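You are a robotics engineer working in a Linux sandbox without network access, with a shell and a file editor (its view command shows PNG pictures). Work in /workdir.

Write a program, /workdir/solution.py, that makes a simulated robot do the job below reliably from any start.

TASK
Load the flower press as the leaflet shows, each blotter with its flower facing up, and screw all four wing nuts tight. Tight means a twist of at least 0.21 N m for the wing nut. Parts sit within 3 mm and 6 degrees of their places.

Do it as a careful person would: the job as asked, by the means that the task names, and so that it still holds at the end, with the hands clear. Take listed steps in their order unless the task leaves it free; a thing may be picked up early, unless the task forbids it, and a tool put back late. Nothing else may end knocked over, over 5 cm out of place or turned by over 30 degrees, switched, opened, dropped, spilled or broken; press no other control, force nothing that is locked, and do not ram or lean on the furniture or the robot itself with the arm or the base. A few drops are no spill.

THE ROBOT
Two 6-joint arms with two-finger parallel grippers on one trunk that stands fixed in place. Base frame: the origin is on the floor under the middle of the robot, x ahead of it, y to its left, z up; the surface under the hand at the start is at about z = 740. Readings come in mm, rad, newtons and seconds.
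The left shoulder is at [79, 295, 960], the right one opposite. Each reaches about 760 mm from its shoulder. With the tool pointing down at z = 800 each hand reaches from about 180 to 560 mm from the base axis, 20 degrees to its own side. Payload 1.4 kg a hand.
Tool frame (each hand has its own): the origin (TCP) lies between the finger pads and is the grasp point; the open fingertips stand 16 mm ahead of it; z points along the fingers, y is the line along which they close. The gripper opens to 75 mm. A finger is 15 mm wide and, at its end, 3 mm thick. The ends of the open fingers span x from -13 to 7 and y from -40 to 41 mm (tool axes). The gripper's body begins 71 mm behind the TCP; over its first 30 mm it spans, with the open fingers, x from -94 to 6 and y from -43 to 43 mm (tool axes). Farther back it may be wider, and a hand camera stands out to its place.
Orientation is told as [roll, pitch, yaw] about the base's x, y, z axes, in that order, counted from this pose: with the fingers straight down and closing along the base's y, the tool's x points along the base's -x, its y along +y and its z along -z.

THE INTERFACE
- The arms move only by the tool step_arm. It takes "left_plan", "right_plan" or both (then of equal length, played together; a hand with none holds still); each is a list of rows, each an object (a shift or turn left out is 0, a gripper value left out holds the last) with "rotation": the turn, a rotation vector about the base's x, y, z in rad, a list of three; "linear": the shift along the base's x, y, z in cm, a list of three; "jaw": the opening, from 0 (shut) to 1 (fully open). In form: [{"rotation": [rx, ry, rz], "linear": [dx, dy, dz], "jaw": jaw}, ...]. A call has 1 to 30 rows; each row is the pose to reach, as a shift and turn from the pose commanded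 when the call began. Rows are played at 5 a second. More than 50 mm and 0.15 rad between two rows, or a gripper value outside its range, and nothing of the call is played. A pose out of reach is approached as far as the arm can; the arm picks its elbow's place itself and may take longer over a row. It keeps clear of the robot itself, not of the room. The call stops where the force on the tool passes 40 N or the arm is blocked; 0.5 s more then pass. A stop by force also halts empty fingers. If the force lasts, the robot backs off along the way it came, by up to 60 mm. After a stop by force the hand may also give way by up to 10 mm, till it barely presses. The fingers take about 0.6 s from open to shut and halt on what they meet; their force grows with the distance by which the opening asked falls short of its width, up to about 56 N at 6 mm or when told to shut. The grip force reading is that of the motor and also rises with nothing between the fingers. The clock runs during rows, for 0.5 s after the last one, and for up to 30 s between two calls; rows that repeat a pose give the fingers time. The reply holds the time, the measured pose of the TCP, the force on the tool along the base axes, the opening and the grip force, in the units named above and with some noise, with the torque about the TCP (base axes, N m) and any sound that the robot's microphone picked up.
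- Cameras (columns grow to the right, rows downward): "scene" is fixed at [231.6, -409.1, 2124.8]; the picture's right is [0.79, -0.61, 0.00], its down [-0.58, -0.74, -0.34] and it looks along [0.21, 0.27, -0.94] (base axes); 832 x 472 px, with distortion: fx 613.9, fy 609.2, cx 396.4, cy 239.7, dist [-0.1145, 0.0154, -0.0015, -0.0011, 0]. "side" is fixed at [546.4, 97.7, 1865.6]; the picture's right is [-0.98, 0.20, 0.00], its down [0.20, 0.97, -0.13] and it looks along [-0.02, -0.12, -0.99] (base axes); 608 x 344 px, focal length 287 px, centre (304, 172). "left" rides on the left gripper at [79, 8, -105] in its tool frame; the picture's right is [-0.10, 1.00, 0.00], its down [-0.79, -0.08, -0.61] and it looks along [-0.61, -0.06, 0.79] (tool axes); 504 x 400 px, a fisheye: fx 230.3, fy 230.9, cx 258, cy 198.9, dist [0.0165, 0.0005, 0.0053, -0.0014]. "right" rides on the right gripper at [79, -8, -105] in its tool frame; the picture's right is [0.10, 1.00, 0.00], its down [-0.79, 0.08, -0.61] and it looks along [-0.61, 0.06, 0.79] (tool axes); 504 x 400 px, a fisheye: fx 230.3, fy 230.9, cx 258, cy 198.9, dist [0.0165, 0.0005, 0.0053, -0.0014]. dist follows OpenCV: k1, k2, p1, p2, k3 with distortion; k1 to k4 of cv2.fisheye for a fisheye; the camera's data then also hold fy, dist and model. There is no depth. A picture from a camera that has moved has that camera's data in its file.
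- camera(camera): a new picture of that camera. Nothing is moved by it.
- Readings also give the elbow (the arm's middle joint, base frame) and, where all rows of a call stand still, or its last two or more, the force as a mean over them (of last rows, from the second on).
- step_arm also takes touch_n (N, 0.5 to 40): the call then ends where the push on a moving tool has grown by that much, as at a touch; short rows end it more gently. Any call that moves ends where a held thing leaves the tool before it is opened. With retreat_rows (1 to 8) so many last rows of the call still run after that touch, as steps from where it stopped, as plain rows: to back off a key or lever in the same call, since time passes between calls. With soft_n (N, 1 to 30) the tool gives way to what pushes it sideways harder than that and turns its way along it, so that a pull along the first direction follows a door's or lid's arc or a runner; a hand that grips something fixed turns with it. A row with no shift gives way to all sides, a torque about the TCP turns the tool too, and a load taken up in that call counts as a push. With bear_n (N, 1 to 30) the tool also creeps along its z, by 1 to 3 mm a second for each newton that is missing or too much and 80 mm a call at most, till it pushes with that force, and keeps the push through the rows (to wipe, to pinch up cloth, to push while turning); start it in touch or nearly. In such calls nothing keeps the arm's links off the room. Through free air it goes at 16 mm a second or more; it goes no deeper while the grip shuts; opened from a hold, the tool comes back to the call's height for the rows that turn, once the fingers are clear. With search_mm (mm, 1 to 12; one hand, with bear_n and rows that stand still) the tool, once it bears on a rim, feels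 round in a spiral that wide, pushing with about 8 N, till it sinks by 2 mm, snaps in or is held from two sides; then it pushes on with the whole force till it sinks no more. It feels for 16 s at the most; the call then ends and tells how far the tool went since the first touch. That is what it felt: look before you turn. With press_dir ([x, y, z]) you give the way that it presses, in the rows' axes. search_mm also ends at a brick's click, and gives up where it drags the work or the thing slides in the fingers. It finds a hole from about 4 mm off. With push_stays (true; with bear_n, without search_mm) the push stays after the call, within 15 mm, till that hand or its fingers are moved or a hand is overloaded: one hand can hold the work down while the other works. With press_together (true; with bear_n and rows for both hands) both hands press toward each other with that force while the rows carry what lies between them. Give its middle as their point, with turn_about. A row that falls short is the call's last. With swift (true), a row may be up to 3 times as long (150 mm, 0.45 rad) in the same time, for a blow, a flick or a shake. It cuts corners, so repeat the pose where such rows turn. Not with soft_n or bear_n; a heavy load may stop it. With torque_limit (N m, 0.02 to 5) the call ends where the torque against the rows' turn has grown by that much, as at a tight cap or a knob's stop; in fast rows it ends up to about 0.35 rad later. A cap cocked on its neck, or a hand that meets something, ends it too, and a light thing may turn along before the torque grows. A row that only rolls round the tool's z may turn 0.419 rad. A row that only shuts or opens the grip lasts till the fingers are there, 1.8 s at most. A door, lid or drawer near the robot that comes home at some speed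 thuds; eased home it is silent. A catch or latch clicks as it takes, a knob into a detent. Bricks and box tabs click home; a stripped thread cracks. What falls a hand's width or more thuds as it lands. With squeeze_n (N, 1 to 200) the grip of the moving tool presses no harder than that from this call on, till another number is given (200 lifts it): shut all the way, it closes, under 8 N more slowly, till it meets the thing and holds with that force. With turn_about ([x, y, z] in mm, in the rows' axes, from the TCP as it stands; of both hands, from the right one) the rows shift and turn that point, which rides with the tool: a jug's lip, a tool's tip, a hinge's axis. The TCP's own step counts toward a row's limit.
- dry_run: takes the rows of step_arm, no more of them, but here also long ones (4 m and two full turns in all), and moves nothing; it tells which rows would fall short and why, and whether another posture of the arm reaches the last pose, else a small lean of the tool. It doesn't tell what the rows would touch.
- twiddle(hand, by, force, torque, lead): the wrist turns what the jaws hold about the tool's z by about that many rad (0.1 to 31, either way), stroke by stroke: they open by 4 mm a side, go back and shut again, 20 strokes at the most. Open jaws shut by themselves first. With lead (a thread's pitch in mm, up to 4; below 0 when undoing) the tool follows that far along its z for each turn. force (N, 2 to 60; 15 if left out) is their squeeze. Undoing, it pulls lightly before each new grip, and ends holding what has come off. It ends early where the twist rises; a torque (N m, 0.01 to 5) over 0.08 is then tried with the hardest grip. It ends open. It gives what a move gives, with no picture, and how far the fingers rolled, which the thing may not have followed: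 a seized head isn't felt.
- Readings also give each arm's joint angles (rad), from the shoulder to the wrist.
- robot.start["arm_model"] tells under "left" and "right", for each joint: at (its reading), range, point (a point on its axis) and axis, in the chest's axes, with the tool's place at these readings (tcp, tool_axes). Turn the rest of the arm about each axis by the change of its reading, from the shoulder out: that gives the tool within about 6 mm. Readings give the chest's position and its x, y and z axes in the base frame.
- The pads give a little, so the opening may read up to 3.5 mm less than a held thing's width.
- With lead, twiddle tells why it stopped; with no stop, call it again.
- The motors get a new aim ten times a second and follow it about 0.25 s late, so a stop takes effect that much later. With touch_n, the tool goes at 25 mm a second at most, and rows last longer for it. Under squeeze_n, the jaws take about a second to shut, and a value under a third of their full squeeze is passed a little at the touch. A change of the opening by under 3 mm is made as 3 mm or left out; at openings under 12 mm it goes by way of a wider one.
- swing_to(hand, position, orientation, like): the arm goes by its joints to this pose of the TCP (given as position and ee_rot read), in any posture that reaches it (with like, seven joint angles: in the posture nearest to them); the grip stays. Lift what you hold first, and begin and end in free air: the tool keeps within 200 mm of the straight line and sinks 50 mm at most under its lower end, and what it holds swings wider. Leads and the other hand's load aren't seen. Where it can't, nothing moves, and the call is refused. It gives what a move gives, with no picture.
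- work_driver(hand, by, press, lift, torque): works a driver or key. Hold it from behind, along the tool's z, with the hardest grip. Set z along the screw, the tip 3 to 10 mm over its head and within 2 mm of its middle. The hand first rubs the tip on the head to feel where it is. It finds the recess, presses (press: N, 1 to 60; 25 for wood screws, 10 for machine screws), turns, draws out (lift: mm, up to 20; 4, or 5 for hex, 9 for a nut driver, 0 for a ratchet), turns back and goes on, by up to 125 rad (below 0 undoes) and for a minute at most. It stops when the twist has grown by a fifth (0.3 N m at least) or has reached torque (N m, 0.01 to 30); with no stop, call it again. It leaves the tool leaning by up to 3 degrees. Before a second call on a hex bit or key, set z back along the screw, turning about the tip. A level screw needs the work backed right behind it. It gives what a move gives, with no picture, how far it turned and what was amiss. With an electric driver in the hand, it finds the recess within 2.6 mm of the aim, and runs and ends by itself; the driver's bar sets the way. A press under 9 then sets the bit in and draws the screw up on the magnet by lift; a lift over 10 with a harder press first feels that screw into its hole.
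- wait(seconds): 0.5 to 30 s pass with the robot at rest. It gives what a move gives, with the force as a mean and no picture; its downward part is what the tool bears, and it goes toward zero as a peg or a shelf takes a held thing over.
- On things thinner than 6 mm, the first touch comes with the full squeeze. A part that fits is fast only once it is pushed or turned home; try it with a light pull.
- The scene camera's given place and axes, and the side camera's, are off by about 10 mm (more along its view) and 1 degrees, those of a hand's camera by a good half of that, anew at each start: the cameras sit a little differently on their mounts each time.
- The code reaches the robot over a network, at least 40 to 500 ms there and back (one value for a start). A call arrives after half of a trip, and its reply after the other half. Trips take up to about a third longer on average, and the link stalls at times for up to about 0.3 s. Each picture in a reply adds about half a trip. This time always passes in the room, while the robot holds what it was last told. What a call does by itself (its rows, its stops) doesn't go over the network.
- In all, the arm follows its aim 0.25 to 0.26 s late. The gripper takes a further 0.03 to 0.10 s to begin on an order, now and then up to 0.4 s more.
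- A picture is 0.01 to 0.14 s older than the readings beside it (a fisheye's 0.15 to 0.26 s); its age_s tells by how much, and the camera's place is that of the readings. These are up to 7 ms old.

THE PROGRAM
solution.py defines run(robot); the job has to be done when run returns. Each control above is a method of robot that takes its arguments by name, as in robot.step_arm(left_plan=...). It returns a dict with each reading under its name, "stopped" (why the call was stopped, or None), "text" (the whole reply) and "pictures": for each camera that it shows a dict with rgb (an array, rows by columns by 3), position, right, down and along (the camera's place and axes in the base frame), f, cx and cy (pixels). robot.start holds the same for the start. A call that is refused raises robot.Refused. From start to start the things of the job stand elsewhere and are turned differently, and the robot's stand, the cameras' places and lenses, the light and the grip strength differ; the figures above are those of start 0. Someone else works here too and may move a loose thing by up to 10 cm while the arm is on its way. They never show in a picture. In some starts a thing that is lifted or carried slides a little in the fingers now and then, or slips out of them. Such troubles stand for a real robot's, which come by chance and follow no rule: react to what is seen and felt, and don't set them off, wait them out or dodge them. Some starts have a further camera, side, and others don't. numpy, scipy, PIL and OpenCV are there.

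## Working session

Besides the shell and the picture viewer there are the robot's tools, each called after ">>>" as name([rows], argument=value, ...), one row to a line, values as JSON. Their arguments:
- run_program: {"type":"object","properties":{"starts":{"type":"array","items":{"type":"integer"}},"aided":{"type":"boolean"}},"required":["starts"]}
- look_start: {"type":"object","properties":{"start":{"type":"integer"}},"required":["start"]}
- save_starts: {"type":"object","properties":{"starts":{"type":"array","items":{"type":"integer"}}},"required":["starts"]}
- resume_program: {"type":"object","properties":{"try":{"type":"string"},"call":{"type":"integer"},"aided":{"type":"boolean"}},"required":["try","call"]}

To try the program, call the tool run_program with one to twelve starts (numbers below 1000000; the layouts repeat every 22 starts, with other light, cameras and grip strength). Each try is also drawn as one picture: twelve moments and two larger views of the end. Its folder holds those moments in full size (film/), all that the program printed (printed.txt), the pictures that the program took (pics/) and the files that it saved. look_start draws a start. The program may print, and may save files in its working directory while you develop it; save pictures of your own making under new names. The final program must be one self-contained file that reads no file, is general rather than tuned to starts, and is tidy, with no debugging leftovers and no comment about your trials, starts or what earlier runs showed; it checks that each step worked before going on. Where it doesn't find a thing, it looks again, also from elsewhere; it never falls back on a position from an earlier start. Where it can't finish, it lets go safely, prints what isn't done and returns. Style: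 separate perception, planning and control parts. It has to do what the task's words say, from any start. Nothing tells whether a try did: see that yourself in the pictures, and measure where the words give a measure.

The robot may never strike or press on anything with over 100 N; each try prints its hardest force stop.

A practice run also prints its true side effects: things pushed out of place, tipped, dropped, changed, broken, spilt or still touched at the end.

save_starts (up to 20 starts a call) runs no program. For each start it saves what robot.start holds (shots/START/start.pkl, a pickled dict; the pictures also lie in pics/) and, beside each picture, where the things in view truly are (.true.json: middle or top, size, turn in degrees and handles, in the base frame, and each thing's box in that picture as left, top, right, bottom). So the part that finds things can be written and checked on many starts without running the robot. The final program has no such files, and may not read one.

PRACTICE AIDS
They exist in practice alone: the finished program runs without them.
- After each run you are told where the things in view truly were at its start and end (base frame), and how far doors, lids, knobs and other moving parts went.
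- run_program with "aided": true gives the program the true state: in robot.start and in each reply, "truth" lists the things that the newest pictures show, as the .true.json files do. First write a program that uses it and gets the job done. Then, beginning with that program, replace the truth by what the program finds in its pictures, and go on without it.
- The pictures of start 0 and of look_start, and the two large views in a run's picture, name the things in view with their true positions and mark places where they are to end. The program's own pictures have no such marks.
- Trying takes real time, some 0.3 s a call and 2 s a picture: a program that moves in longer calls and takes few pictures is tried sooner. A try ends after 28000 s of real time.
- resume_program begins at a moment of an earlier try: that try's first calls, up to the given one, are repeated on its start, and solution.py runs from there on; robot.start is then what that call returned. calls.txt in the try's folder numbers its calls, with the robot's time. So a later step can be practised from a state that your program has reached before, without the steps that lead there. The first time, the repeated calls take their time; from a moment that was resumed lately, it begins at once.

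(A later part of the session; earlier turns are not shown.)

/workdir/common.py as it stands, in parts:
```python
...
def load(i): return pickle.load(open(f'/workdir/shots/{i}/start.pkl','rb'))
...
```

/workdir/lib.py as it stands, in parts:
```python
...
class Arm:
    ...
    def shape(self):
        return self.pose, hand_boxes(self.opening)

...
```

>>> run_program(starts=[176,177,178,179,180,181,182,183,184,185,186,187])

```text
start 176: the program ran to its end; ended at 2389 s after 1313 calls; force stops 0; side effects: none; picture: runs/049_start176/film.png
truly, at the start (base frame, mm): press base middle [537.0, 3.0, 774.0], turned -89.0 degrees; felt pad middle [538.0, 443.0, 756.0], turned -90.0 degrees; pink flower blotter middle [538.0, -331.0, 755.0], turned -90.0 degrees; felt pad middle [538.0, 377.0, 756.0], turned -90.0 degrees; yellow flower blotter middle [538.0, -265.0, 755.0], turned -90.0 degrees; press board middle [538.0, 179.0, 759.0], turned -90.0 degrees; felt pad middle [538.0, 311.0, 756.0], turned -90.0 degrees; blue flower blotter middle [538.0, -463.0, 755.0], turned -90.0 degrees; felt pad middle [538.0, 245.0, 756.0], turned -90.0 degrees; purple flower blotter middle [538.0, -397.0, 755.0], turned -90.0 degrees; press board middle [538.0, -199.0, 759.0], turned -90.0 degrees; brass washer middle [518.0, 124.0, 754.0], turned -90.0 degrees; brass washer middle [558.0, 124.0, 754.0], turned -90.0 degrees; brass washer middle [518.0, -144.0, 754.0], turned -90.0 degrees; brass washer middle [558.0, -144.0, 754.0], turned -90.0 degrees; wing nut middle [478.0, 124.0, 753.0], turned -90.0 degrees
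truly, at the end (base frame, mm): press base middle [519.0, 3.0, 774.0], turned -88.0 degrees; felt pad middle [519.0, -42.0, 775.0], turned -88.0 degrees; pink flower blotter middle [519.0, 46.0, 770.0], turned -88.0 degrees; felt pad middle [519.0, 46.0, 775.0], turned -88.0 degrees; yellow flower blotter middle [519.0, 46.0, 780.0], turned -88.0 degrees; press board middle [518.0, 49.0, 788.0], turned -88.0 degrees; felt pad middle [519.0, -42.0, 765.0], turned -88.0 degrees; blue flower blotter middle [520.0, -42.0, 770.0], turned -88.0 degrees; felt pad middle [519.0, 46.0, 765.0], turned -88.0 degrees; purple flower blotter middle [520.0, -42.0, 780.0], turned -88.0 degrees; press board middle [520.0, -42.0, 788.0], turned -88.0 degrees; brass washer middle [460.0, 45.0, 794.0], turned -149.0 degrees; brass washer middle [578.0, -40.0, 794.0], turned -90.0 degrees; brass washer middle [462.0, -43.0, 794.0], turned -34.0 degrees; wing nut middle [575.0, 49.0, 803.0], turned -102.0 degrees; wing nut middle [459.0, 45.0, 803.0], turned 165.0 degrees
While trying to put the near right nut on: the right hand stopped in row 8 (right hand): the held thing left the tool.
The press is loaded and all four wing nuts are tight.

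start 177: the program ran to its end; ended at 2325 s after 1219 calls; force stops 0; side effects: none; picture: runs/049_start177/film.png
truly, at the start (base frame, mm): press base middle [545.0, -73.0, 774.0], turned -90.0 degrees; felt pad middle [488.0, 393.0, 756.0], turned -90.0 degrees; pink flower blotter middle [493.0, -382.0, 755.0], turned -90.0 degrees; felt pad middle [488.0, 327.0, 756.0], turned -90.0 degrees; yellow flower blotter middle [492.0, -316.0, 755.0], turned -90.0 degrees; press board middle [488.0, 129.0, 759.0], turned -90.0 degrees; felt pad middle [488.0, 261.0, 756.0], turned -90.0 degrees; blue flower blotter middle [494.0, -514.0, 755.0], turned -90.0 degrees; felt pad middle [488.0, 195.0, 756.0], turned -90.0 degrees; purple flower blotter middle [493.0, -448.0, 755.0], turned -90.0 degrees; press board middle [492.0, -250.0, 759.0], turned -90.0 degrees; brass washer middle [468.0, 74.0, 754.0], turned -90.0 degrees; brass washer middle [508.0, 74.0, 754.0], turned -90.0 degrees; brass washer middle [472.0, -195.0, 754.0], turned -90.0 degrees; brass washer middle [512.0, -195.0, 754.0], turned -90.0 degrees; wing nut middle [428.0, 74.0, 753.0], turned -90.0 degrees
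truly, at the end (base frame, mm): press base middle [533.0, -66.0, 774.0], turned -90.0 degrees; felt pad middle [533.0, -110.0, 775.0], turned -90.0 degrees; pink flower blotter middle [534.0, -23.0, 770.0], turned -90.0 degrees; felt pad middle [533.0, -22.0, 775.0], turned -90.0 degrees; yellow flower blotter middle [533.0, -22.0, 780.0], turned -90.0 degrees; press board middle [533.0, -21.0, 788.0], turned -90.0 degrees; felt pad middle [534.0, -110.0, 765.0], turned -90.0 degrees; blue flower blotter middle [532.0, -110.0, 770.0], turned -90.0 degrees; felt pad middle [534.0, -22.0, 765.0], turned -90.0 degrees; purple flower blotter middle [534.0, -110.0, 780.0], turned -90.0 degrees; press board middle [534.0, -111.0, 788.0], turned -90.0 degrees; brass washer middle [591.0, -22.0, 795.0], turned -102.0 degrees; brass washer middle [475.0, -22.0, 795.0], turned 104.0 degrees; brass washer middle [476.0, -111.0, 795.0], turned -90.0 degrees; wing nut middle [591.0, -22.0, 803.0], turned -103.0 degrees; wing nut middle [475.0, -22.0, 803.0], turned 152.0 degrees
While trying to put the near right nut on: the nut isn't where it should be.
The press is loaded and all four wing nuts are tight.

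start 178: the program ran to its end; ended at 2487 s after 1182 calls; force stops 0; side effects: none; picture: runs/049_start178/film.png
truly, at the start (base frame, mm): press base middle [537.0, -55.0, 774.0], turned -93.0 degrees; felt pad middle [538.0, 393.0, 756.0], turned -90.0 degrees; pink flower blotter middle [543.0, -381.0, 755.0], turned -84.0 degrees; felt pad middle [538.0, 327.0, 756.0], turned -90.0 degrees; yellow flower blotter middle [536.0, -316.0, 755.0], turned -84.0 degrees; press board middle [538.0, 129.0, 759.0], turned -90.0 degrees; felt pad middle [538.0, 261.0, 756.0], turned -90.0 degrees; blue flower blotter middle [558.0, -513.0, 755.0], turned -84.0 degrees; felt pad middle [538.0, 195.0, 756.0], turned -90.0 degrees; purple flower blotter middle [551.0, -447.0, 755.0], turned -84.0 degrees; press board middle [528.0, -250.0, 759.0], turned -84.0 degrees; brass washer middle [518.0, 74.0, 754.0], turned -90.0 degrees; brass washer middle [558.0, 74.0, 754.0], turned -90.0 degrees; brass washer middle [502.0, -198.0, 754.0], turned -84.0 degrees; brass washer middle [542.0, -193.0, 754.0], turned -84.0 degrees; wing nut middle [478.0, 74.0, 753.0], turned -90.0 degrees
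truly, at the end (base frame, mm): press base middle [518.0, -52.0, 774.0], turned -90.0 degrees; felt pad middle [518.0, -95.0, 775.0], turned -90.0 degrees; pink flower blotter middle [518.0, -8.0, 770.0], turned -90.0 degrees; felt pad middle [519.0, -8.0, 775.0], turned -90.0 degrees; yellow flower blotter middle [520.0, -8.0, 780.0], turned -90.0 degrees; press board middle [518.0, -7.0, 788.0], turned -90.0 degrees; felt pad middle [518.0, -96.0, 765.0], turned -90.0 degrees; blue flower blotter middle [518.0, -95.0, 770.0], turned -90.0 degrees; felt pad middle [519.0, -8.0, 765.0], turned -90.0 degrees; purple flower blotter middle [518.0, -96.0, 780.0], turned -90.0 degrees; press board middle [518.0, -97.0, 788.0], turned -90.0 degrees; brass washer middle [576.0, -7.0, 794.0], turned -93.0 degrees; brass washer middle [460.0, -7.0, 795.0], turned -156.0 degrees; brass washer middle [576.0, -96.0, 795.0], turned -101.0 degrees; brass washer middle [460.0, -96.0, 795.0], turned -12.0 degrees; wing nut middle [576.0, -8.0, 803.0], turned -139.0 degrees
The press is loaded and all four wing nuts are tight.

start 179: the program ran to its end; ended at 2166 s after 1219 calls; force stops 0; side effects: none; picture: runs/049_start179/film.png
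truly, at the start (base frame, mm): press base middle [542.0, 46.0, 774.0], turned -88.0 degrees; felt pad middle [488.0, 493.0, 756.0], turned -90.0 degrees; pink flower blotter middle [513.0, -282.0, 755.0], turned -95.0 degrees; felt pad middle [488.0, 427.0, 756.0], turned -90.0 degrees; yellow flower blotter middle [519.0, -216.0, 755.0], turned -95.0 degrees; press board middle [579.0, 234.0, 754.0], turned 92.0 degrees; felt pad middle [488.0, 361.0, 756.0], turned -90.0 degrees; blue flower blotter middle [500.0, -413.0, 755.0], turned -95.0 degrees; felt pad middle [488.0, 295.0, 756.0], turned -90.0 degrees; purple flower blotter middle [506.0, -348.0, 755.0], turned -95.0 degrees; press board middle [525.0, -150.0, 759.0], turned -95.0 degrees; brass washer middle [468.0, 174.0, 754.0], turned -90.0 degrees; brass washer middle [508.0, 174.0, 754.0], turned -90.0 degrees; brass washer middle [510.0, -94.0, 754.0], turned -95.0 degrees; brass washer middle [550.0, -98.0, 754.0], turned -95.0 degrees; wing nut middle [428.0, 174.0, 753.0], turned -90.0 degrees
truly, at the end (base frame, mm): press base middle [526.0, 35.0, 774.0], turned -90.0 degrees; felt pad middle [525.0, -10.0, 775.0], turned -91.0 degrees; pink flower blotter middle [526.0, 79.0, 770.0], turned -90.0 degrees; felt pad middle [527.0, 79.0, 775.0], turned -90.0 degrees; yellow flower blotter middle [527.0, 80.0, 780.0], turned -90.0 degrees; press board middle [526.0, -10.0, 788.0], turned 90.0 degrees; felt pad middle [526.0, -10.0, 765.0], turned -91.0 degrees; blue flower blotter middle [526.0, -9.0, 770.0], turned -90.0 degrees; felt pad middle [527.0, 78.0, 765.0], turned -90.0 degrees; purple flower blotter middle [526.0, -9.0, 780.0], turned -91.0 degrees; press board middle [527.0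, 80.0, 788.0], turned -91.0 degrees; brass washer middle [468.0, 79.0, 795.0], turned -92.0 degrees; brass washer middle [584.0, -11.0, 795.0], turned -90.0 degrees; brass washer middle [468.0, -10.0, 795.0], turned -55.0 degrees; wing nut middle [584.0, 78.0, 803.0], turned -134.0 degrees; wing nut middle [584.0, -10.0, 803.0], turned -134.0 degrees
While trying to put the right board on: the board lies otherwise than planned for.
The press is loaded and all four wing nuts are tight.

start 180: the program ran to its end; ended at 2342 s after 1205 calls; force stops 0; side effects: none; picture: runs/049_start180/film.png
truly, at the start (base frame, mm): press base middle [537.0, -7.0, 774.0], turned -82.0 degrees; felt pad middle [488.0, 444.0, 756.0], turned -90.0 degrees; pink flower blotter middle [488.0, -331.0, 755.0], turned -90.0 degrees; felt pad middle [488.0, 378.0, 756.0], turned -90.0 degrees; yellow flower blotter middle [488.0, -265.0, 755.0], turned -90.0 degrees; press board middle [488.0, 180.0, 759.0], turned -90.0 degrees; felt pad middle [488.0, 312.0, 756.0], turned -90.0 degrees; blue flower blotter middle [488.0, -463.0, 755.0], turned -90.0 degrees; felt pad middle [488.0, 246.0, 756.0], turned -90.0 degrees; purple flower blotter middle [488.0, -397.0, 755.0], turned -90.0 degrees; press board middle [488.0, -199.0, 759.0], turned -90.0 degrees; brass washer middle [468.0, 125.0, 754.0], turned -90.0 degrees; brass washer middle [508.0, 125.0, 754.0], turned -90.0 degrees; brass washer middle [468.0, -144.0, 754.0], turned -90.0 degrees; brass washer middle [508.0, -144.0, 754.0], turned -90.0 degrees; wing nut middle [540.0, 113.0, 751.0], turned 127.0 degrees
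truly, at the end (base frame, mm): press base middle [515.0, -8.0, 774.0], turned -85.0 degrees; felt pad middle [520.0, -53.0, 775.0], turned -85.0 degrees; pink flower blotter middle [512.0, 35.0, 770.0], turned -85.0 degrees; felt pad middle [512.0, 36.0, 775.0], turned -85.0 degrees; yellow flower blotter middle [512.0, 37.0, 780.0], turned -85.0 degrees; press board middle [510.0, 37.0, 788.0], turned -85.0 degrees; felt pad middle [518.0, -52.0, 765.0], turned -85.0 degrees; blue flower blotter middle [520.0, -52.0, 770.0], turned -85.0 degrees; felt pad middle [511.0, 36.0, 765.0], turned -85.0 degrees; purple flower blotter middle [520.0, -52.0, 780.0], turned -85.0 degrees; press board middle [520.0, -53.0, 788.0], turned -85.0 degrees; brass washer middle [569.0, 42.0, 795.0], turned -87.0 degrees; brass washer middle [453.0, 31.0, 795.0], turned -86.0 degrees; brass washer middle [577.0, -47.0, 795.0], turned -85.0 degrees; brass washer middle [461.0, -58.0, 795.0], turned -127.0 degrees; wing nut middle [577.0, -47.0, 803.0], turned 110.0 degrees
The press is loaded and all four wing nuts are tight.

start 181: the program ran to its end; ended at 2140 s after 1182 calls; force stops 0; side effects: none; picture: runs/049_start181/film.png
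truly, at the start (base frame, mm): press base middle [551.0, 44.0, 774.0], turned -91.0 degrees; felt pad middle [538.0, 493.0, 756.0], turned -90.0 degrees; pink flower blotter middle [550.0, -276.0, 755.0], turned -85.0 degrees; felt pad middle [538.0, 427.0, 756.0], turned -90.0 degrees; yellow flower blotter middle [544.0, -211.0, 755.0], turned -85.0 degrees; press board middle [538.0, 229.0, 759.0], turned -90.0 degrees; felt pad middle [538.0, 361.0, 756.0], turned -90.0 degrees; blue flower blotter middle [560.0, -408.0, 755.0], turned -85.0 degrees; felt pad middle [538.0, 295.0, 756.0], turned -90.0 degrees; purple flower blotter middle [555.0, -342.0, 755.0], turned -85.0 degrees; press board middle [539.0, -145.0, 759.0], turned -85.0 degrees; brass washer middle [518.0, 174.0, 754.0], turned -90.0 degrees; brass washer middle [558.0, 174.0, 754.0], turned -90.0 degrees; brass washer middle [514.0, -92.0, 754.0], turned -85.0 degrees; brass washer middle [554.0, -88.0, 754.0], turned -85.0 degrees; wing nut middle [478.0, 174.0, 753.0], turned -90.0 degrees
truly, at the end (base frame, mm): press base middle [536.0, 40.0, 774.0], turned -91.0 degrees; felt pad middle [536.0, -5.0, 775.0], turned -91.0 degrees; pink flower blotter middle [536.0, 83.0, 770.0], turned -91.0 degrees; felt pad middle [537.0, 83.0, 775.0], turned -91.0 degrees; yellow flower blotter middle [538.0, 83.0, 780.0], turned -91.0 degrees; press board middle [537.0, 85.0, 788.0], turned -91.0 degrees; felt pad middle [536.0, -5.0, 765.0], turned -91.0 degrees; blue flower blotter middle [536.0, -5.0, 770.0], turned -91.0 degrees; felt pad middle [537.0, 83.0, 765.0], turned -91.0 degrees; purple flower blotter middle [536.0, -4.0, 780.0], turned -91.0 degrees; press board middle [536.0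, -5.0, 788.0], turned -91.0 degrees; brass washer middle [595.0, 83.0, 794.0], turned -93.0 degrees; brass washer middle [477.0, -4.0, 794.0], turned -158.0 degrees; brass washer middle [479.0, 85.0, 795.0], turned -27.0 degrees; wing nut middle [595.0, 83.0, 803.0], turned -139.0 degrees; wing nut middle [477.0, -3.0, 803.0], turned 40.0 degrees
The press is loaded and all four wing nuts are tight.

start 182: the program ran to its end; ended at 2056 s after 1090 calls; force stops 0; side effects: none; picture: runs/049_start182/film.png
truly, at the start (base frame, mm): press base middle [551.0, -10.0, 774.0], turned -95.0 degrees; felt pad middle [545.0, 445.0, 756.0], turned -88.0 degrees; pink flower blotter middle [538.0, -331.0, 755.0], turned -90.0 degrees; felt pad middle [547.0, 379.0, 756.0], turned -88.0 degrees; yellow flower blotter middle [538.0, -265.0, 755.0], turned -90.0 degrees; press board middle [553.0, 181.0, 759.0], turned -88.0 degrees; felt pad middle [549.0, 313.0, 756.0], turned -88.0 degrees; blue flower blotter middle [538.0, -463.0, 755.0], turned -90.0 degrees; felt pad middle [551.0, 247.0, 756.0], turned -88.0 degrees; purple flower blotter middle [538.0, -397.0, 755.0], turned -90.0 degrees; press board middle [538.0, -199.0, 759.0], turned -90.0 degrees; brass washer middle [534.0, 125.0, 754.0], turned -88.0 degrees; brass washer middle [574.0, 126.0, 754.0], turned -88.0 degrees; brass washer middle [518.0, -144.0, 754.0], turned -90.0 degrees; brass washer middle [558.0, -144.0, 754.0], turned -90.0 degrees; wing nut middle [494.0, 124.0, 753.0], turned -88.0 degrees
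truly, at the end (base frame, mm): press base middle [529.0, -2.0, 774.0], turned -93.0 degrees; felt pad middle [527.0, -46.0, 775.0], turned -93.0 degrees; pink flower blotter middle [531.0, 41.0, 770.0], turned -93.0 degrees; felt pad middle [531.0, 41.0, 775.0], turned -93.0 degrees; yellow flower blotter middle [532.0, 41.0, 780.0], turned -93.0 degrees; press board middle [532.0, 43.0, 788.0], turned -93.0 degrees; felt pad middle [527.0, -46.0, 765.0], turned -93.0 degrees; blue flower blotter middle [528.0, -45.0, 770.0], turned -93.0 degrees; felt pad middle [530.0, 41.0, 765.0], turned -93.0 degrees; purple flower blotter middle [528.0, -46.0, 780.0], turned -93.0 degrees; press board middle [528.0, -48.0, 788.0], turned -93.0 degrees; brass washer middle [589.0, 40.0, 795.0], turned -92.0 degrees; brass washer middle [473.0, 45.0, 795.0], turned -146.0 degrees; brass washer middle [585.0, -50.0, 795.0], turned -97.0 degrees; brass washer middle [469.0, -44.0, 795.0], turned -24.0 degrees; wing nut middle [589.0, 39.0, 803.0], turned -137.0 degrees
The press is loaded and all four wing nuts are tight.

start 183: the program ran to its end; ended at 2054 s after 1171 calls; force stops 0; side effects: none; picture: runs/049_start183/film.png
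truly, at the start (base frame, mm): press base middle [529.0, -58.0, 774.0], turned -94.0 degrees; felt pad middle [538.0, 393.0, 756.0], turned -90.0 degrees; pink flower blotter middle [520.0, -375.0, 755.0], turned -91.0 degrees; felt pad middle [538.0, 327.0, 756.0], turned -90.0 degrees; yellow flower blotter middle [521.0, -309.0, 755.0], turned -91.0 degrees; press board middle [538.0, 129.0, 759.0], turned -90.0 degrees; felt pad middle [538.0, 261.0, 756.0], turned -90.0 degrees; blue flower blotter middle [517.0, -507.0, 755.0], turned -91.0 degrees; felt pad middle [538.0, 195.0, 756.0], turned -90.0 degrees; purple flower blotter middle [518.0, -441.0, 755.0], turned -91.0 degrees; press board middle [523.0, -243.0, 759.0], turned -91.0 degrees; brass washer middle [518.0, 74.0, 754.0], turned -90.0 degrees; brass washer middle [558.0, 74.0, 754.0], turned -90.0 degrees; brass washer middle [504.0, -187.0, 754.0], turned -91.0 degrees; brass washer middle [544.0, -188.0, 754.0], turned -91.0 degrees; wing nut middle [478.0, 74.0, 753.0], turned -90.0 degrees
truly, at the end (base frame, mm): press base middle [514.0, -51.0, 774.0], turned -91.0 degrees; felt pad middle [512.0, -94.0, 775.0], turned -91.0 degrees; pink flower blotter middle [517.0, -7.0, 770.0], turned -91.0 degrees; felt pad middle [516.0, -7.0, 775.0], turned -91.0 degrees; yellow flower blotter middle [516.0, -6.0, 780.0], turned -92.0 degrees; press board middle [515.0, -5.0, 788.0], turned -92.0 degrees; felt pad middle [513.0, -95.0, 765.0], turned -92.0 degrees; blue flower blotter middle [513.0, -95.0, 770.0], turned -92.0 degrees; felt pad middle [517.0, -7.0, 765.0], turned -91.0 degrees; purple flower blotter middle [514.0, -94.0, 780.0], turned -91.0 degrees; press board middle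 [514.0, -96.0, 788.0], turned -91.0 degrees; brass washer middle [574.0, -8.0, 795.0], turned -94.0 degrees; brass washer middle [458.0, -5.0, 795.0], turned -127.0 degrees; brass washer middle [571.0, -97.0, 795.0], turned -95.0 degrees; brass washer middle [456.0, -94.0, 795.0], turned -34.0 degrees; wing nut middle [573.0, -8.0, 803.0], turned -136.0 degrees
The press is loaded and all four wing nuts are tight.

start 184: the program ran to its end; ended at 2250 s after 1116 calls; force stops 0; side effects: none; picture: runs/049_start184/film.png
truly, at the start (base frame, mm): press base middle [528.0, 2.0, 774.0], turned -90.0 degrees; felt pad middle [538.0, 443.0, 756.0], turned -90.0 degrees; pink flower blotter middle [547.0, -332.0, 755.0], turned -98.0 degrees; felt pad middle [538.0, 377.0, 756.0], turned -90.0 degrees; yellow flower blotter middle [556.0, -267.0, 755.0], turned -98.0 degrees; press board middle [538.0, 179.0, 759.0], turned -90.0 degrees; felt pad middle [538.0, 311.0, 756.0], turned -90.0 degrees; blue flower blotter middle [529.0, -463.0, 755.0], turned -98.0 degrees; felt pad middle [538.0, 245.0, 756.0], turned -90.0 degrees; purple flower blotter middle [538.0, -397.0, 755.0], turned -98.0 degrees; press board middle [564.0, -201.0, 759.0], turned -98.0 degrees; brass washer middle [518.0, 124.0, 754.0], turned -90.0 degrees; brass washer middle [558.0, 124.0, 754.0], turned -90.0 degrees; brass washer middle [552.0, -144.0, 754.0], turned -98.0 degrees; brass washer middle [592.0, -149.0, 754.0], turned -98.0 degrees; wing nut middle [478.0, 124.0, 753.0], turned -90.0 degrees
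truly, at the end (base frame, mm): press base middle [506.0, -1.0, 774.0], turned -92.0 degrees; felt pad middle [504.0, -46.0, 775.0], turned -92.0 degrees; pink flower blotter middle [507.0, 42.0, 770.0], turned -92.0 degrees; felt pad middle [508.0, 43.0, 775.0], turned -92.0 degrees; yellow flower blotter middle [507.0, 43.0, 780.0], turned -92.0 degrees; press board middle [509.0, 44.0, 788.0], turned -93.0 degrees; felt pad middle [505.0, -45.0, 765.0], turned -92.0 degrees; blue flower blotter middle [505.0, -44.0, 770.0], turned -92.0 degrees; felt pad middle [507.0, 43.0, 765.0], turned -92.0 degrees; purple flower blotter middle [505.0, -46.0, 780.0], turned -92.0 degrees; press board middle [504.0, -46.0, 788.0], turned -92.0 degrees; brass washer middle [566.0, 42.0, 795.0], turned -96.0 degrees; brass washer middle [450.0, 46.0, 795.0], turned -167.0 degrees; brass washer middle [563.0, -47.0, 795.0], turned -102.0 degrees; brass washer middle [447.0, -43.0, 795.0], turned -45.0 degrees; wing nut middle [566.0, 41.0, 803.0], turned -143.0 degrees
The press is loaded and all four wing nuts are tight.

start 185: the program ran to its end; ended at 2190 s after 1138 calls; force stops 0; side effects: none; picture: runs/049_start185/film.png
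truly, at the start (base frame, mm): press base middle [537.0, -66.0, 774.0], turned -88.0 degrees; felt pad middle [538.0, 393.0, 756.0], turned -90.0 degrees; pink flower blotter middle [546.0, -380.0, 755.0], turned -88.0 degrees; felt pad middle [538.0, 327.0, 756.0], turned -90.0 degrees; yellow flower blotter middle [544.0, -314.0, 755.0], turned -88.0 degrees; press board middle [538.0, 129.0, 759.0], turned -90.0 degrees; felt pad middle [538.0, 261.0, 756.0], turned -90.0 degrees; blue flower blotter middle [550.0, -512.0, 755.0], turned -88.0 degrees; felt pad middle [538.0, 195.0, 756.0], turned -90.0 degrees; purple flower blotter middle [548.0, -446.0, 755.0], turned -88.0 degrees; press board middle [543.0, -248.0, 759.0], turned -88.0 degrees; brass washer middle [518.0, 74.0, 754.0], turned -90.0 degrees; brass washer middle [558.0, 74.0, 754.0], turned -90.0 degrees; brass washer middle [521.0, -194.0, 754.0], turned -88.0 degrees; brass washer middle [561.0, -193.0, 754.0], turned -88.0 degrees; wing nut middle [478.0, 74.0, 753.0], turned -90.0 degrees
truly, at the end (base frame, mm): press base middle [523.0, -60.0, 774.0], turned -88.0 degrees; felt pad middle [525.0, -104.0, 775.0], turned -89.0 degrees; pink flower blotter middle [521.0, -17.0, 770.0], turned -88.0 degrees; felt pad middle [522.0, -16.0, 775.0], turned -89.0 degrees; yellow flower blotter middle [522.0, -15.0, 780.0], turned -88.0 degrees; press board middle [522.0, -15.0, 788.0], turned -89.0 degrees; felt pad middle [524.0, -104.0, 765.0], turned -89.0 degrees; blue flower blotter middle [525.0, -104.0, 770.0], turned -88.0 degrees; felt pad middle [521.0, -17.0, 765.0], turned -88.0 degrees; purple flower blotter middle [524.0, -103.0, 780.0], turned -88.0 degrees; press board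 middle [525.0, -105.0, 788.0], turned -88.0 degrees; brass washer middle [464.0, -18.0, 795.0], turned -162.0 degrees; brass washer middle [582.0, -103.0, 795.0], turned -85.0 degrees; brass washer middle [466.0, -106.0, 795.0], turned -30.0 degrees; wing nut middle [579.0, -15.0, 803.0], turned -129.0 degrees; wing nut middle [466.0, -106.0, 803.0], turned 105.0 degrees
While trying to put the near right nut on: the left hand stopped in row 7 (left hand): the held thing left the tool.
The press is loaded and all four wing nuts are tight.

start 186: the program ran to its end; ended at 2109 s after 1134 calls; force stops 0; side effects: none; picture: runs/049_start186/film.png
truly, at the start (base frame, mm): press base middle [550.0, 90.0, 774.0], turned -90.0 degrees; felt pad middle [538.0, 543.0, 756.0], turned -90.0 degrees; pink flower blotter middle [540.0, -222.0, 755.0], turned -88.0 degrees; felt pad middle [538.0, 477.0, 756.0], turned -90.0 degrees; yellow flower blotter middle [538.0, -156.0, 755.0], turned -88.0 degrees; press board middle [538.0, 279.0, 759.0], turned -90.0 degrees; felt pad middle [538.0, 411.0, 756.0], turned -90.0 degrees; blue flower blotter middle [545.0, -353.0, 755.0], turned -88.0 degrees; felt pad middle [538.0, 345.0, 756.0], turned -90.0 degrees; purple flower blotter middle [543.0, -288.0, 755.0], turned -88.0 degrees; press board middle [536.0, -90.0, 759.0], turned -88.0 degrees; brass washer middle [518.0, 224.0, 754.0], turned -90.0 degrees; brass washer middle [558.0, 224.0, 754.0], turned -90.0 degrees; brass washer middle [514.0, -35.0, 754.0], turned -88.0 degrees; brass washer middle [554.0, -34.0, 754.0], turned -88.0 degrees; wing nut middle [478.0, 224.0, 753.0], turned -90.0 degrees
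truly, at the end (base frame, mm): press base middle [537.0, 88.0, 774.0], turned -92.0 degrees; felt pad middle [537.0, 43.0, 775.0], turned -92.0 degrees; pink flower blotter middle [538.0, 132.0, 770.0], turned -91.0 degrees; felt pad middle [538.0, 133.0, 775.0], turned -91.0 degrees; yellow flower blotter middle [538.0, 133.0, 780.0], turned -92.0 degrees; press board middle [536.0, 43.0, 788.0], turned -91.0 degrees; felt pad middle [536.0, 43.0, 765.0], turned -92.0 degrees; blue flower blotter middle [536.0, 45.0, 770.0], turned -92.0 degrees; felt pad middle [539.0, 132.0, 765.0], turned -92.0 degrees; purple flower blotter middle [535.0, 44.0, 780.0], turned -92.0 degrees; press board middle [537.0, 133.0, 788.0], turned -92.0 degrees; brass washer middle [594.0, 41.0, 795.0], turned -31.0 degrees; brass washer middle [478.0, 45.0, 795.0], turned -153.0 degrees; brass washer middle [480.0, 134.0, 795.0], turned -16.0 degrees; wing nut middle [480.0, 134.0, 803.0], turned -137.0 degrees; wing nut middle [478.0, 46.0, 803.0], turned 48.0 degrees
The press is loaded and all four wing nuts are tight.

start 187: the program ran to its end; ended at 2602 s after 1446 calls; force stops 0; side effects: none; picture: runs/049_start187/film.png
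truly, at the start (base frame, mm): press base middle [476.0, 141.0, 774.0], turned -91.0 degrees; felt pad middle [438.0, 593.0, 756.0], turned -90.0 degrees; pink flower blotter middle [438.0, -181.0, 755.0], turned -90.0 degrees; felt pad middle [438.0, 527.0, 756.0], turned -90.0 degrees; yellow flower blotter middle [438.0, -116.0, 755.0], turned -90.0 degrees; press board middle [438.0, 329.0, 759.0], turned -90.0 degrees; felt pad middle [438.0, 461.0, 756.0], turned -90.0 degrees; blue flower blotter middle [438.0, -314.0, 755.0], turned -90.0 degrees; felt pad middle [438.0, 395.0, 756.0], turned -90.0 degrees; purple flower blotter middle [438.0, -247.0, 755.0], turned -90.0 degrees; press board middle [438.0, -50.0, 759.0], turned -90.0 degrees; brass washer middle [418.0, 274.0, 754.0], turned -90.0 degrees; brass washer middle [458.0, 274.0, 754.0], turned -90.0 degrees; brass washer middle [418.0, 5.0, 754.0], turned -90.0 degrees; brass washer middle [458.0, 5.0, 754.0], turned -90.0 degrees; wing nut middle [340.0, 324.0, 746.0], turned -85.0 degrees
truly, at the end (base frame, mm): press base middle [464.0, 135.0, 774.0], turned -89.0 degrees; felt pad middle [465.0, 91.0, 775.0], turned -89.0 degrees; pink flower blotter middle [465.0, 180.0, 770.0], turned -89.0 degrees; felt pad middle [464.0, 179.0, 775.0], turned -89.0 degrees; yellow flower blotter middle [464.0, 180.0, 780.0], turned -89.0 degrees; press board middle [464.0, 180.0, 788.0], turned -90.0 degrees; felt pad middle [466.0, 91.0, 765.0], turned -89.0 degrees; blue flower blotter middle [464.0, 92.0, 770.0], turned -89.0 degrees; felt pad middle [463.0, 180.0, 765.0], turned -90.0 degrees; purple flower blotter middle [465.0, 90.0, 780.0], turned -90.0 degrees; press board middle [465.0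, 90.0, 788.0], turned -89.0 degrees; brass washer middle [522.0, 181.0, 794.0], turned -91.0 degrees; brass washer middle [405.0, 179.0, 795.0], turned -90.0 degrees; brass washer middle [523.0, 91.0, 795.0], turned -92.0 degrees; brass washer middle [407.0, 90.0, 795.0], turned -141.0 degrees; wing nut middle [406.0, 179.0, 803.0], turned 49.0 degrees
While trying to put the far left nut on: the nut isn't where it was seen.
While trying to put the far right nut on: the fingers didn't get hold of the nut.
The press is loaded and all four wing nuts are tight.
```

```bash
cd /workdir; cp solution.py old/solution_049.py; cmp solution.py runs/049_start176/solution.py && echo same; ls runs/049_start176; ls runs/049_start176/film; for s in $(seq 176 187); do echo $s $(ls runs/049_start$s/pics | wc -l) $(ls runs/049_start$s/pics | sort -n | tail -1); done
```

```text
same
calls.txt
film
film.png
pics
printed.txt
solution.py
00_0s.png
01_59s.png
02_121s.png
03_204s.png
04_335s.png
05_518s.png
06_799s.png
07_991s.png
08_1219s.png
09_1506s.png
10_1951s.png
11_2389s.png
176 840 1381_right.png
177 766 1284_right.png
178 744 1251_right.png
179 786 1286_left.png
180 756 1273_left.png
181 732 1249_left.png
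182 672 1155_right.png
183 716 1235_right.png
184 678 1182_left.png
185 690 1205_right.png
186 716 1200_left.png
187 882 1517_left.png
```

View /workdir/runs/049_start176/film.png

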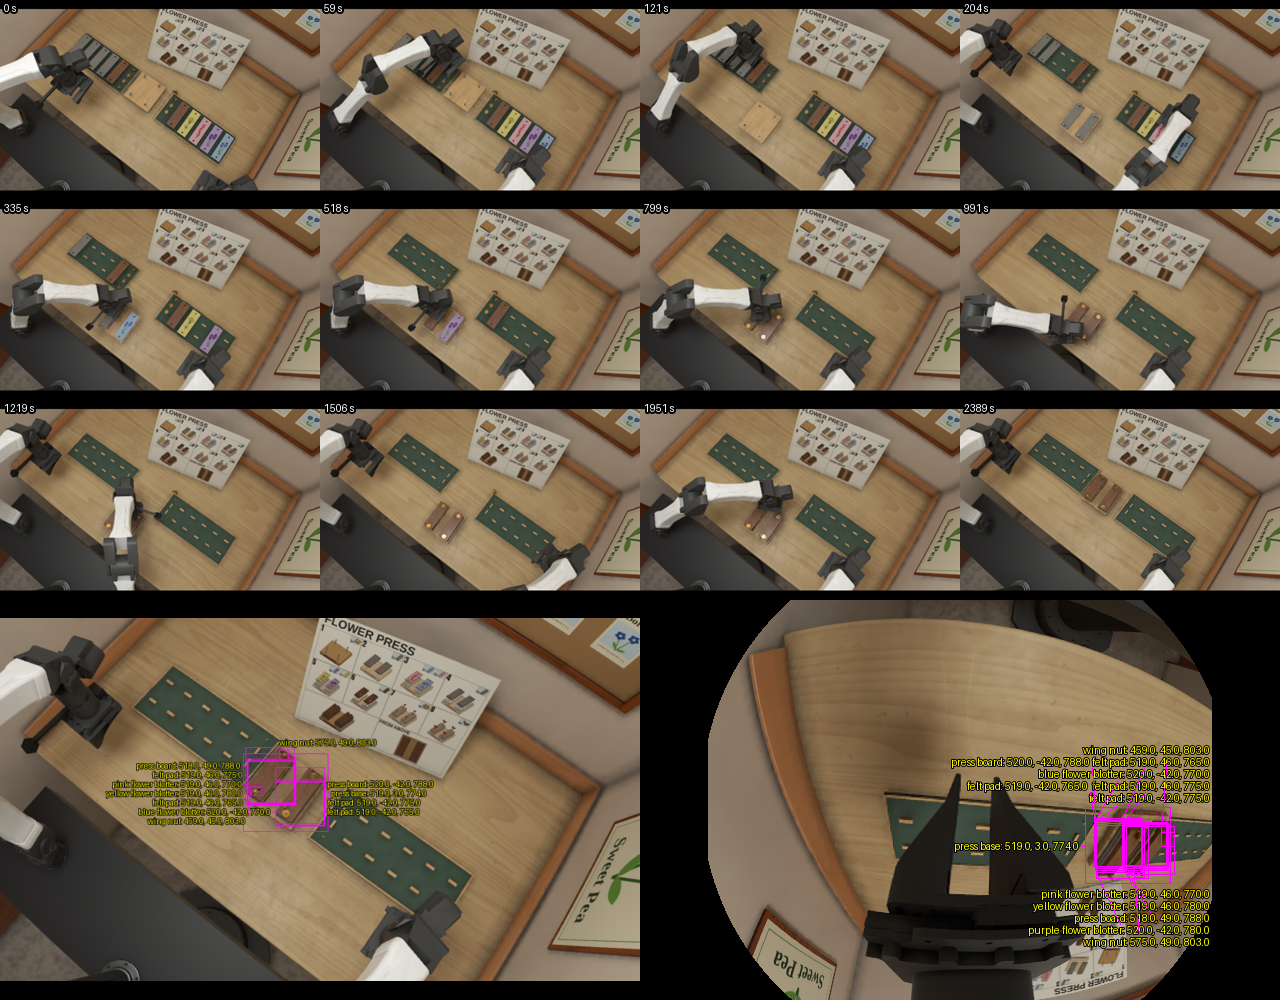

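```bash
cd /workdir && cat > ends.py <<'E'
import sys,glob,cv2,numpy as np,os
run=sys.argv[1]; ims=[]
for d in sorted(glob.glob('runs/%s_start*'%run)):
    fs=sorted(glob.glob(d+'/pics/*_left.png')+glob.glob(d+'/pics/*_right.png'),key=lambda f:int(os.path.basename(f).split('_')[0]))
    im=cv2.imread(fs[-1]); im=cv2.resize(im[30:290,100:410],None,fx=1.5,fy=1.5,interpolation=cv2.INTER_CUBIC)
    im=np.clip(im*(150/np.percentile(im,90)),0,255).astype(np.uint8)
    cv2.putText(im,d.split('start')[1],(6,22),0,0.7,(255,255,255),2); ims.append(im)
while len(ims)%4: ims.append(ims[0]*0)
cv2.imwrite('v/ends.png',np.vstack([np.hstack(ims[i:i+4]) for i in range(0,len(ims),4)]))
E
python ends.py 049
```

```text
(no output)
```

View /workdir/v/ends.png

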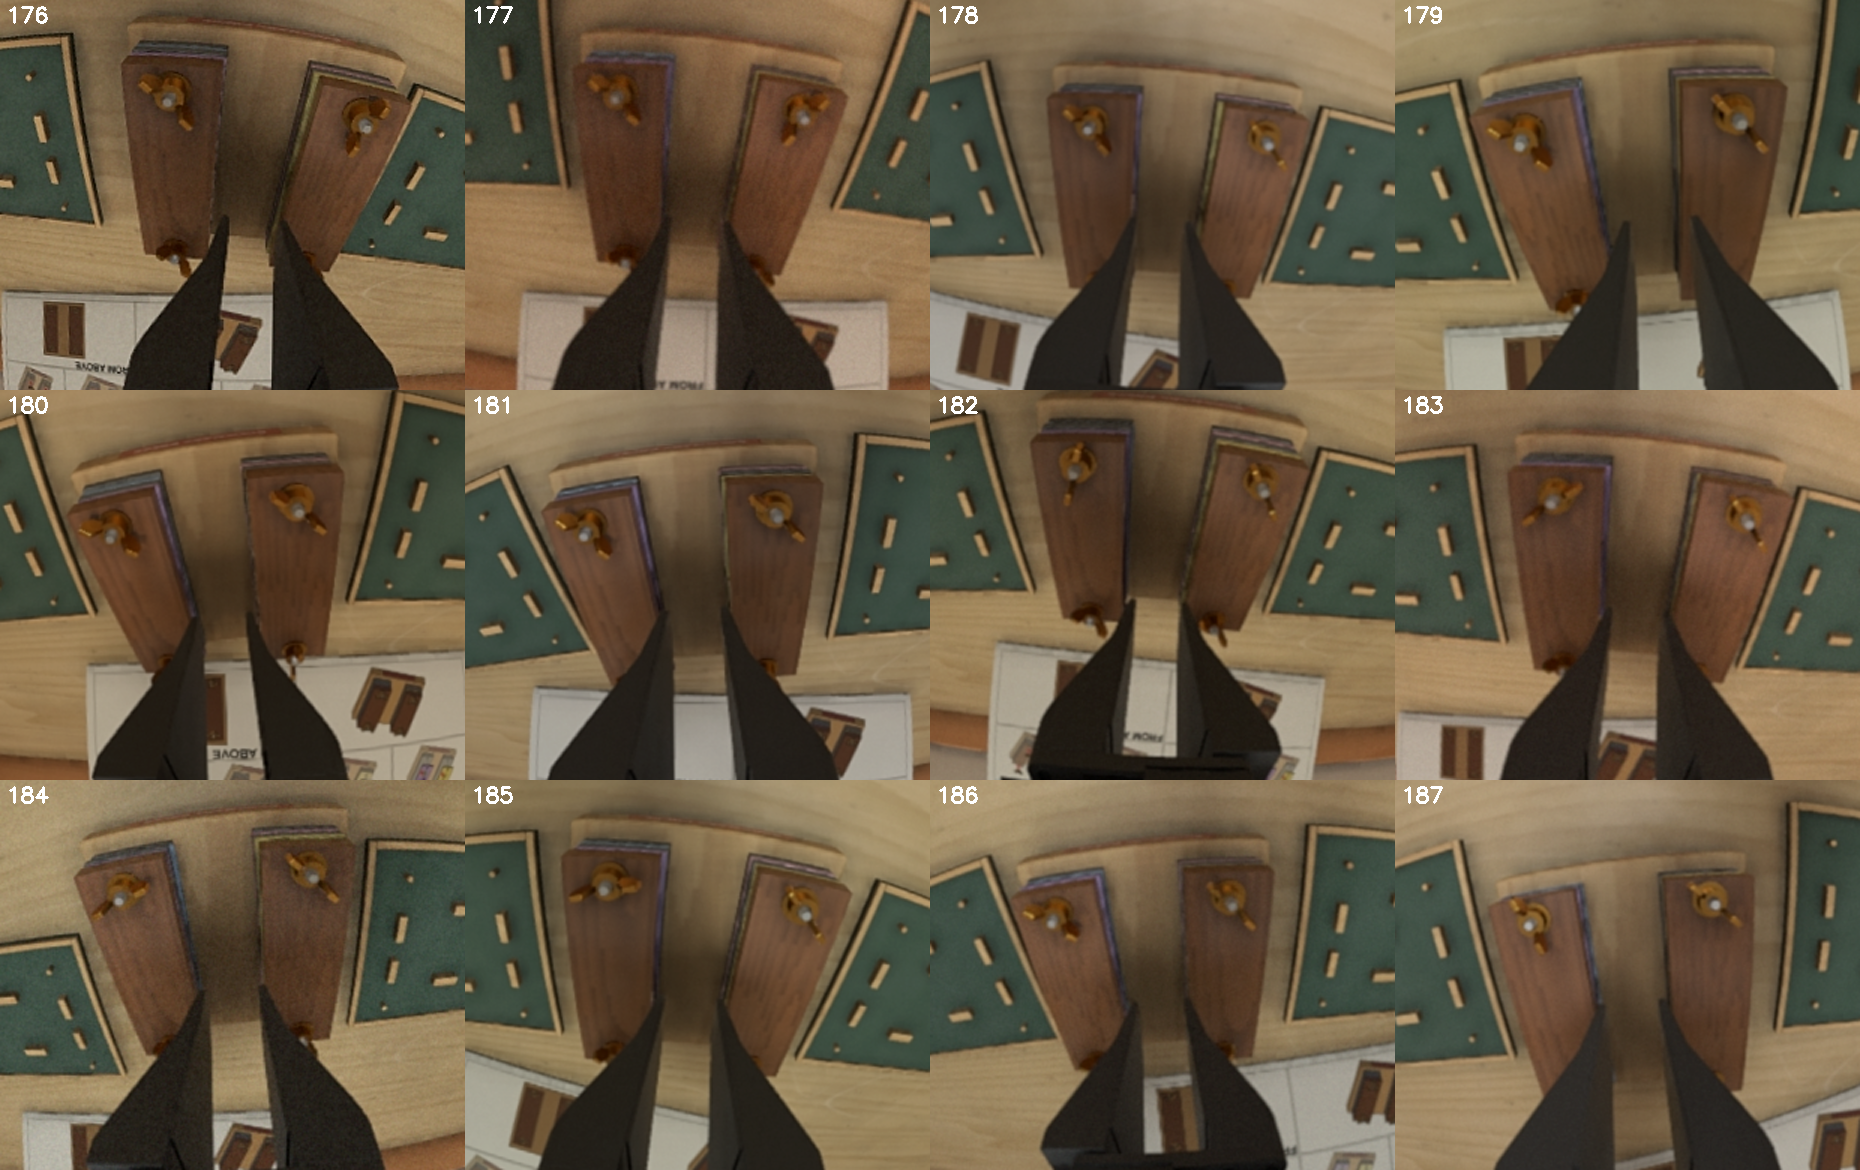

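```bash
cd /workdir && cat > ends2.py <<'E'
import sys,glob,cv2,numpy as np,os,json
run=sys.argv[1]; ims=[]
ends=eval(sys.argv[2])
for d,(x,y) in zip(sorted(glob.glob('runs/%s_start*'%run)),ends):
    im=cv2.imread(sorted(glob.glob(d+'/film/*.png'))[-1]); c=json.load(open(d+'/pics/000_scene.json'))
    p=np.array([c['right'],c['down'],c['along']])@(np.array([x,y,790])-c['position']); k=im.shape[1]/cv2.imread(d+'/pics/000_scene.png').shape[1]
    u,v=k*(c['cx']+c['f']*p[0]/p[2]),k*(c['cy']+c['f']*p[1]/p[2]); r=int(k*c['f']*150/p[2])
    im=cv2.resize(cv2.getRectSubPix(im,(2*r,2*r),(float(u),float(v))),(400,400),interpolation=cv2.INTER_CUBIC)
    im=np.clip(im*(190/np.percentile(im,95)),0,255).astype(np.uint8)
    cv2.putText(im,d.split('start')[1],(6,22),0,0.7,(255,255,255),2); ims.append(im)
while len(ims)%4: ims.append(ims[0]*0)
cv2.imwrite('v/ends2.png',np.vstack([np.hstack(ims[i:i+4]) for i in range(0,len(ims),4)]))
E
python ends2.py 049 "[(519,3),(533,-66),(518,-52),(526,35),(515,-8),(536,40),(529,-2),(514,-51),(506,-1),(523,-60),(537,88),(464,135)]"
```

```text
(no output)
```

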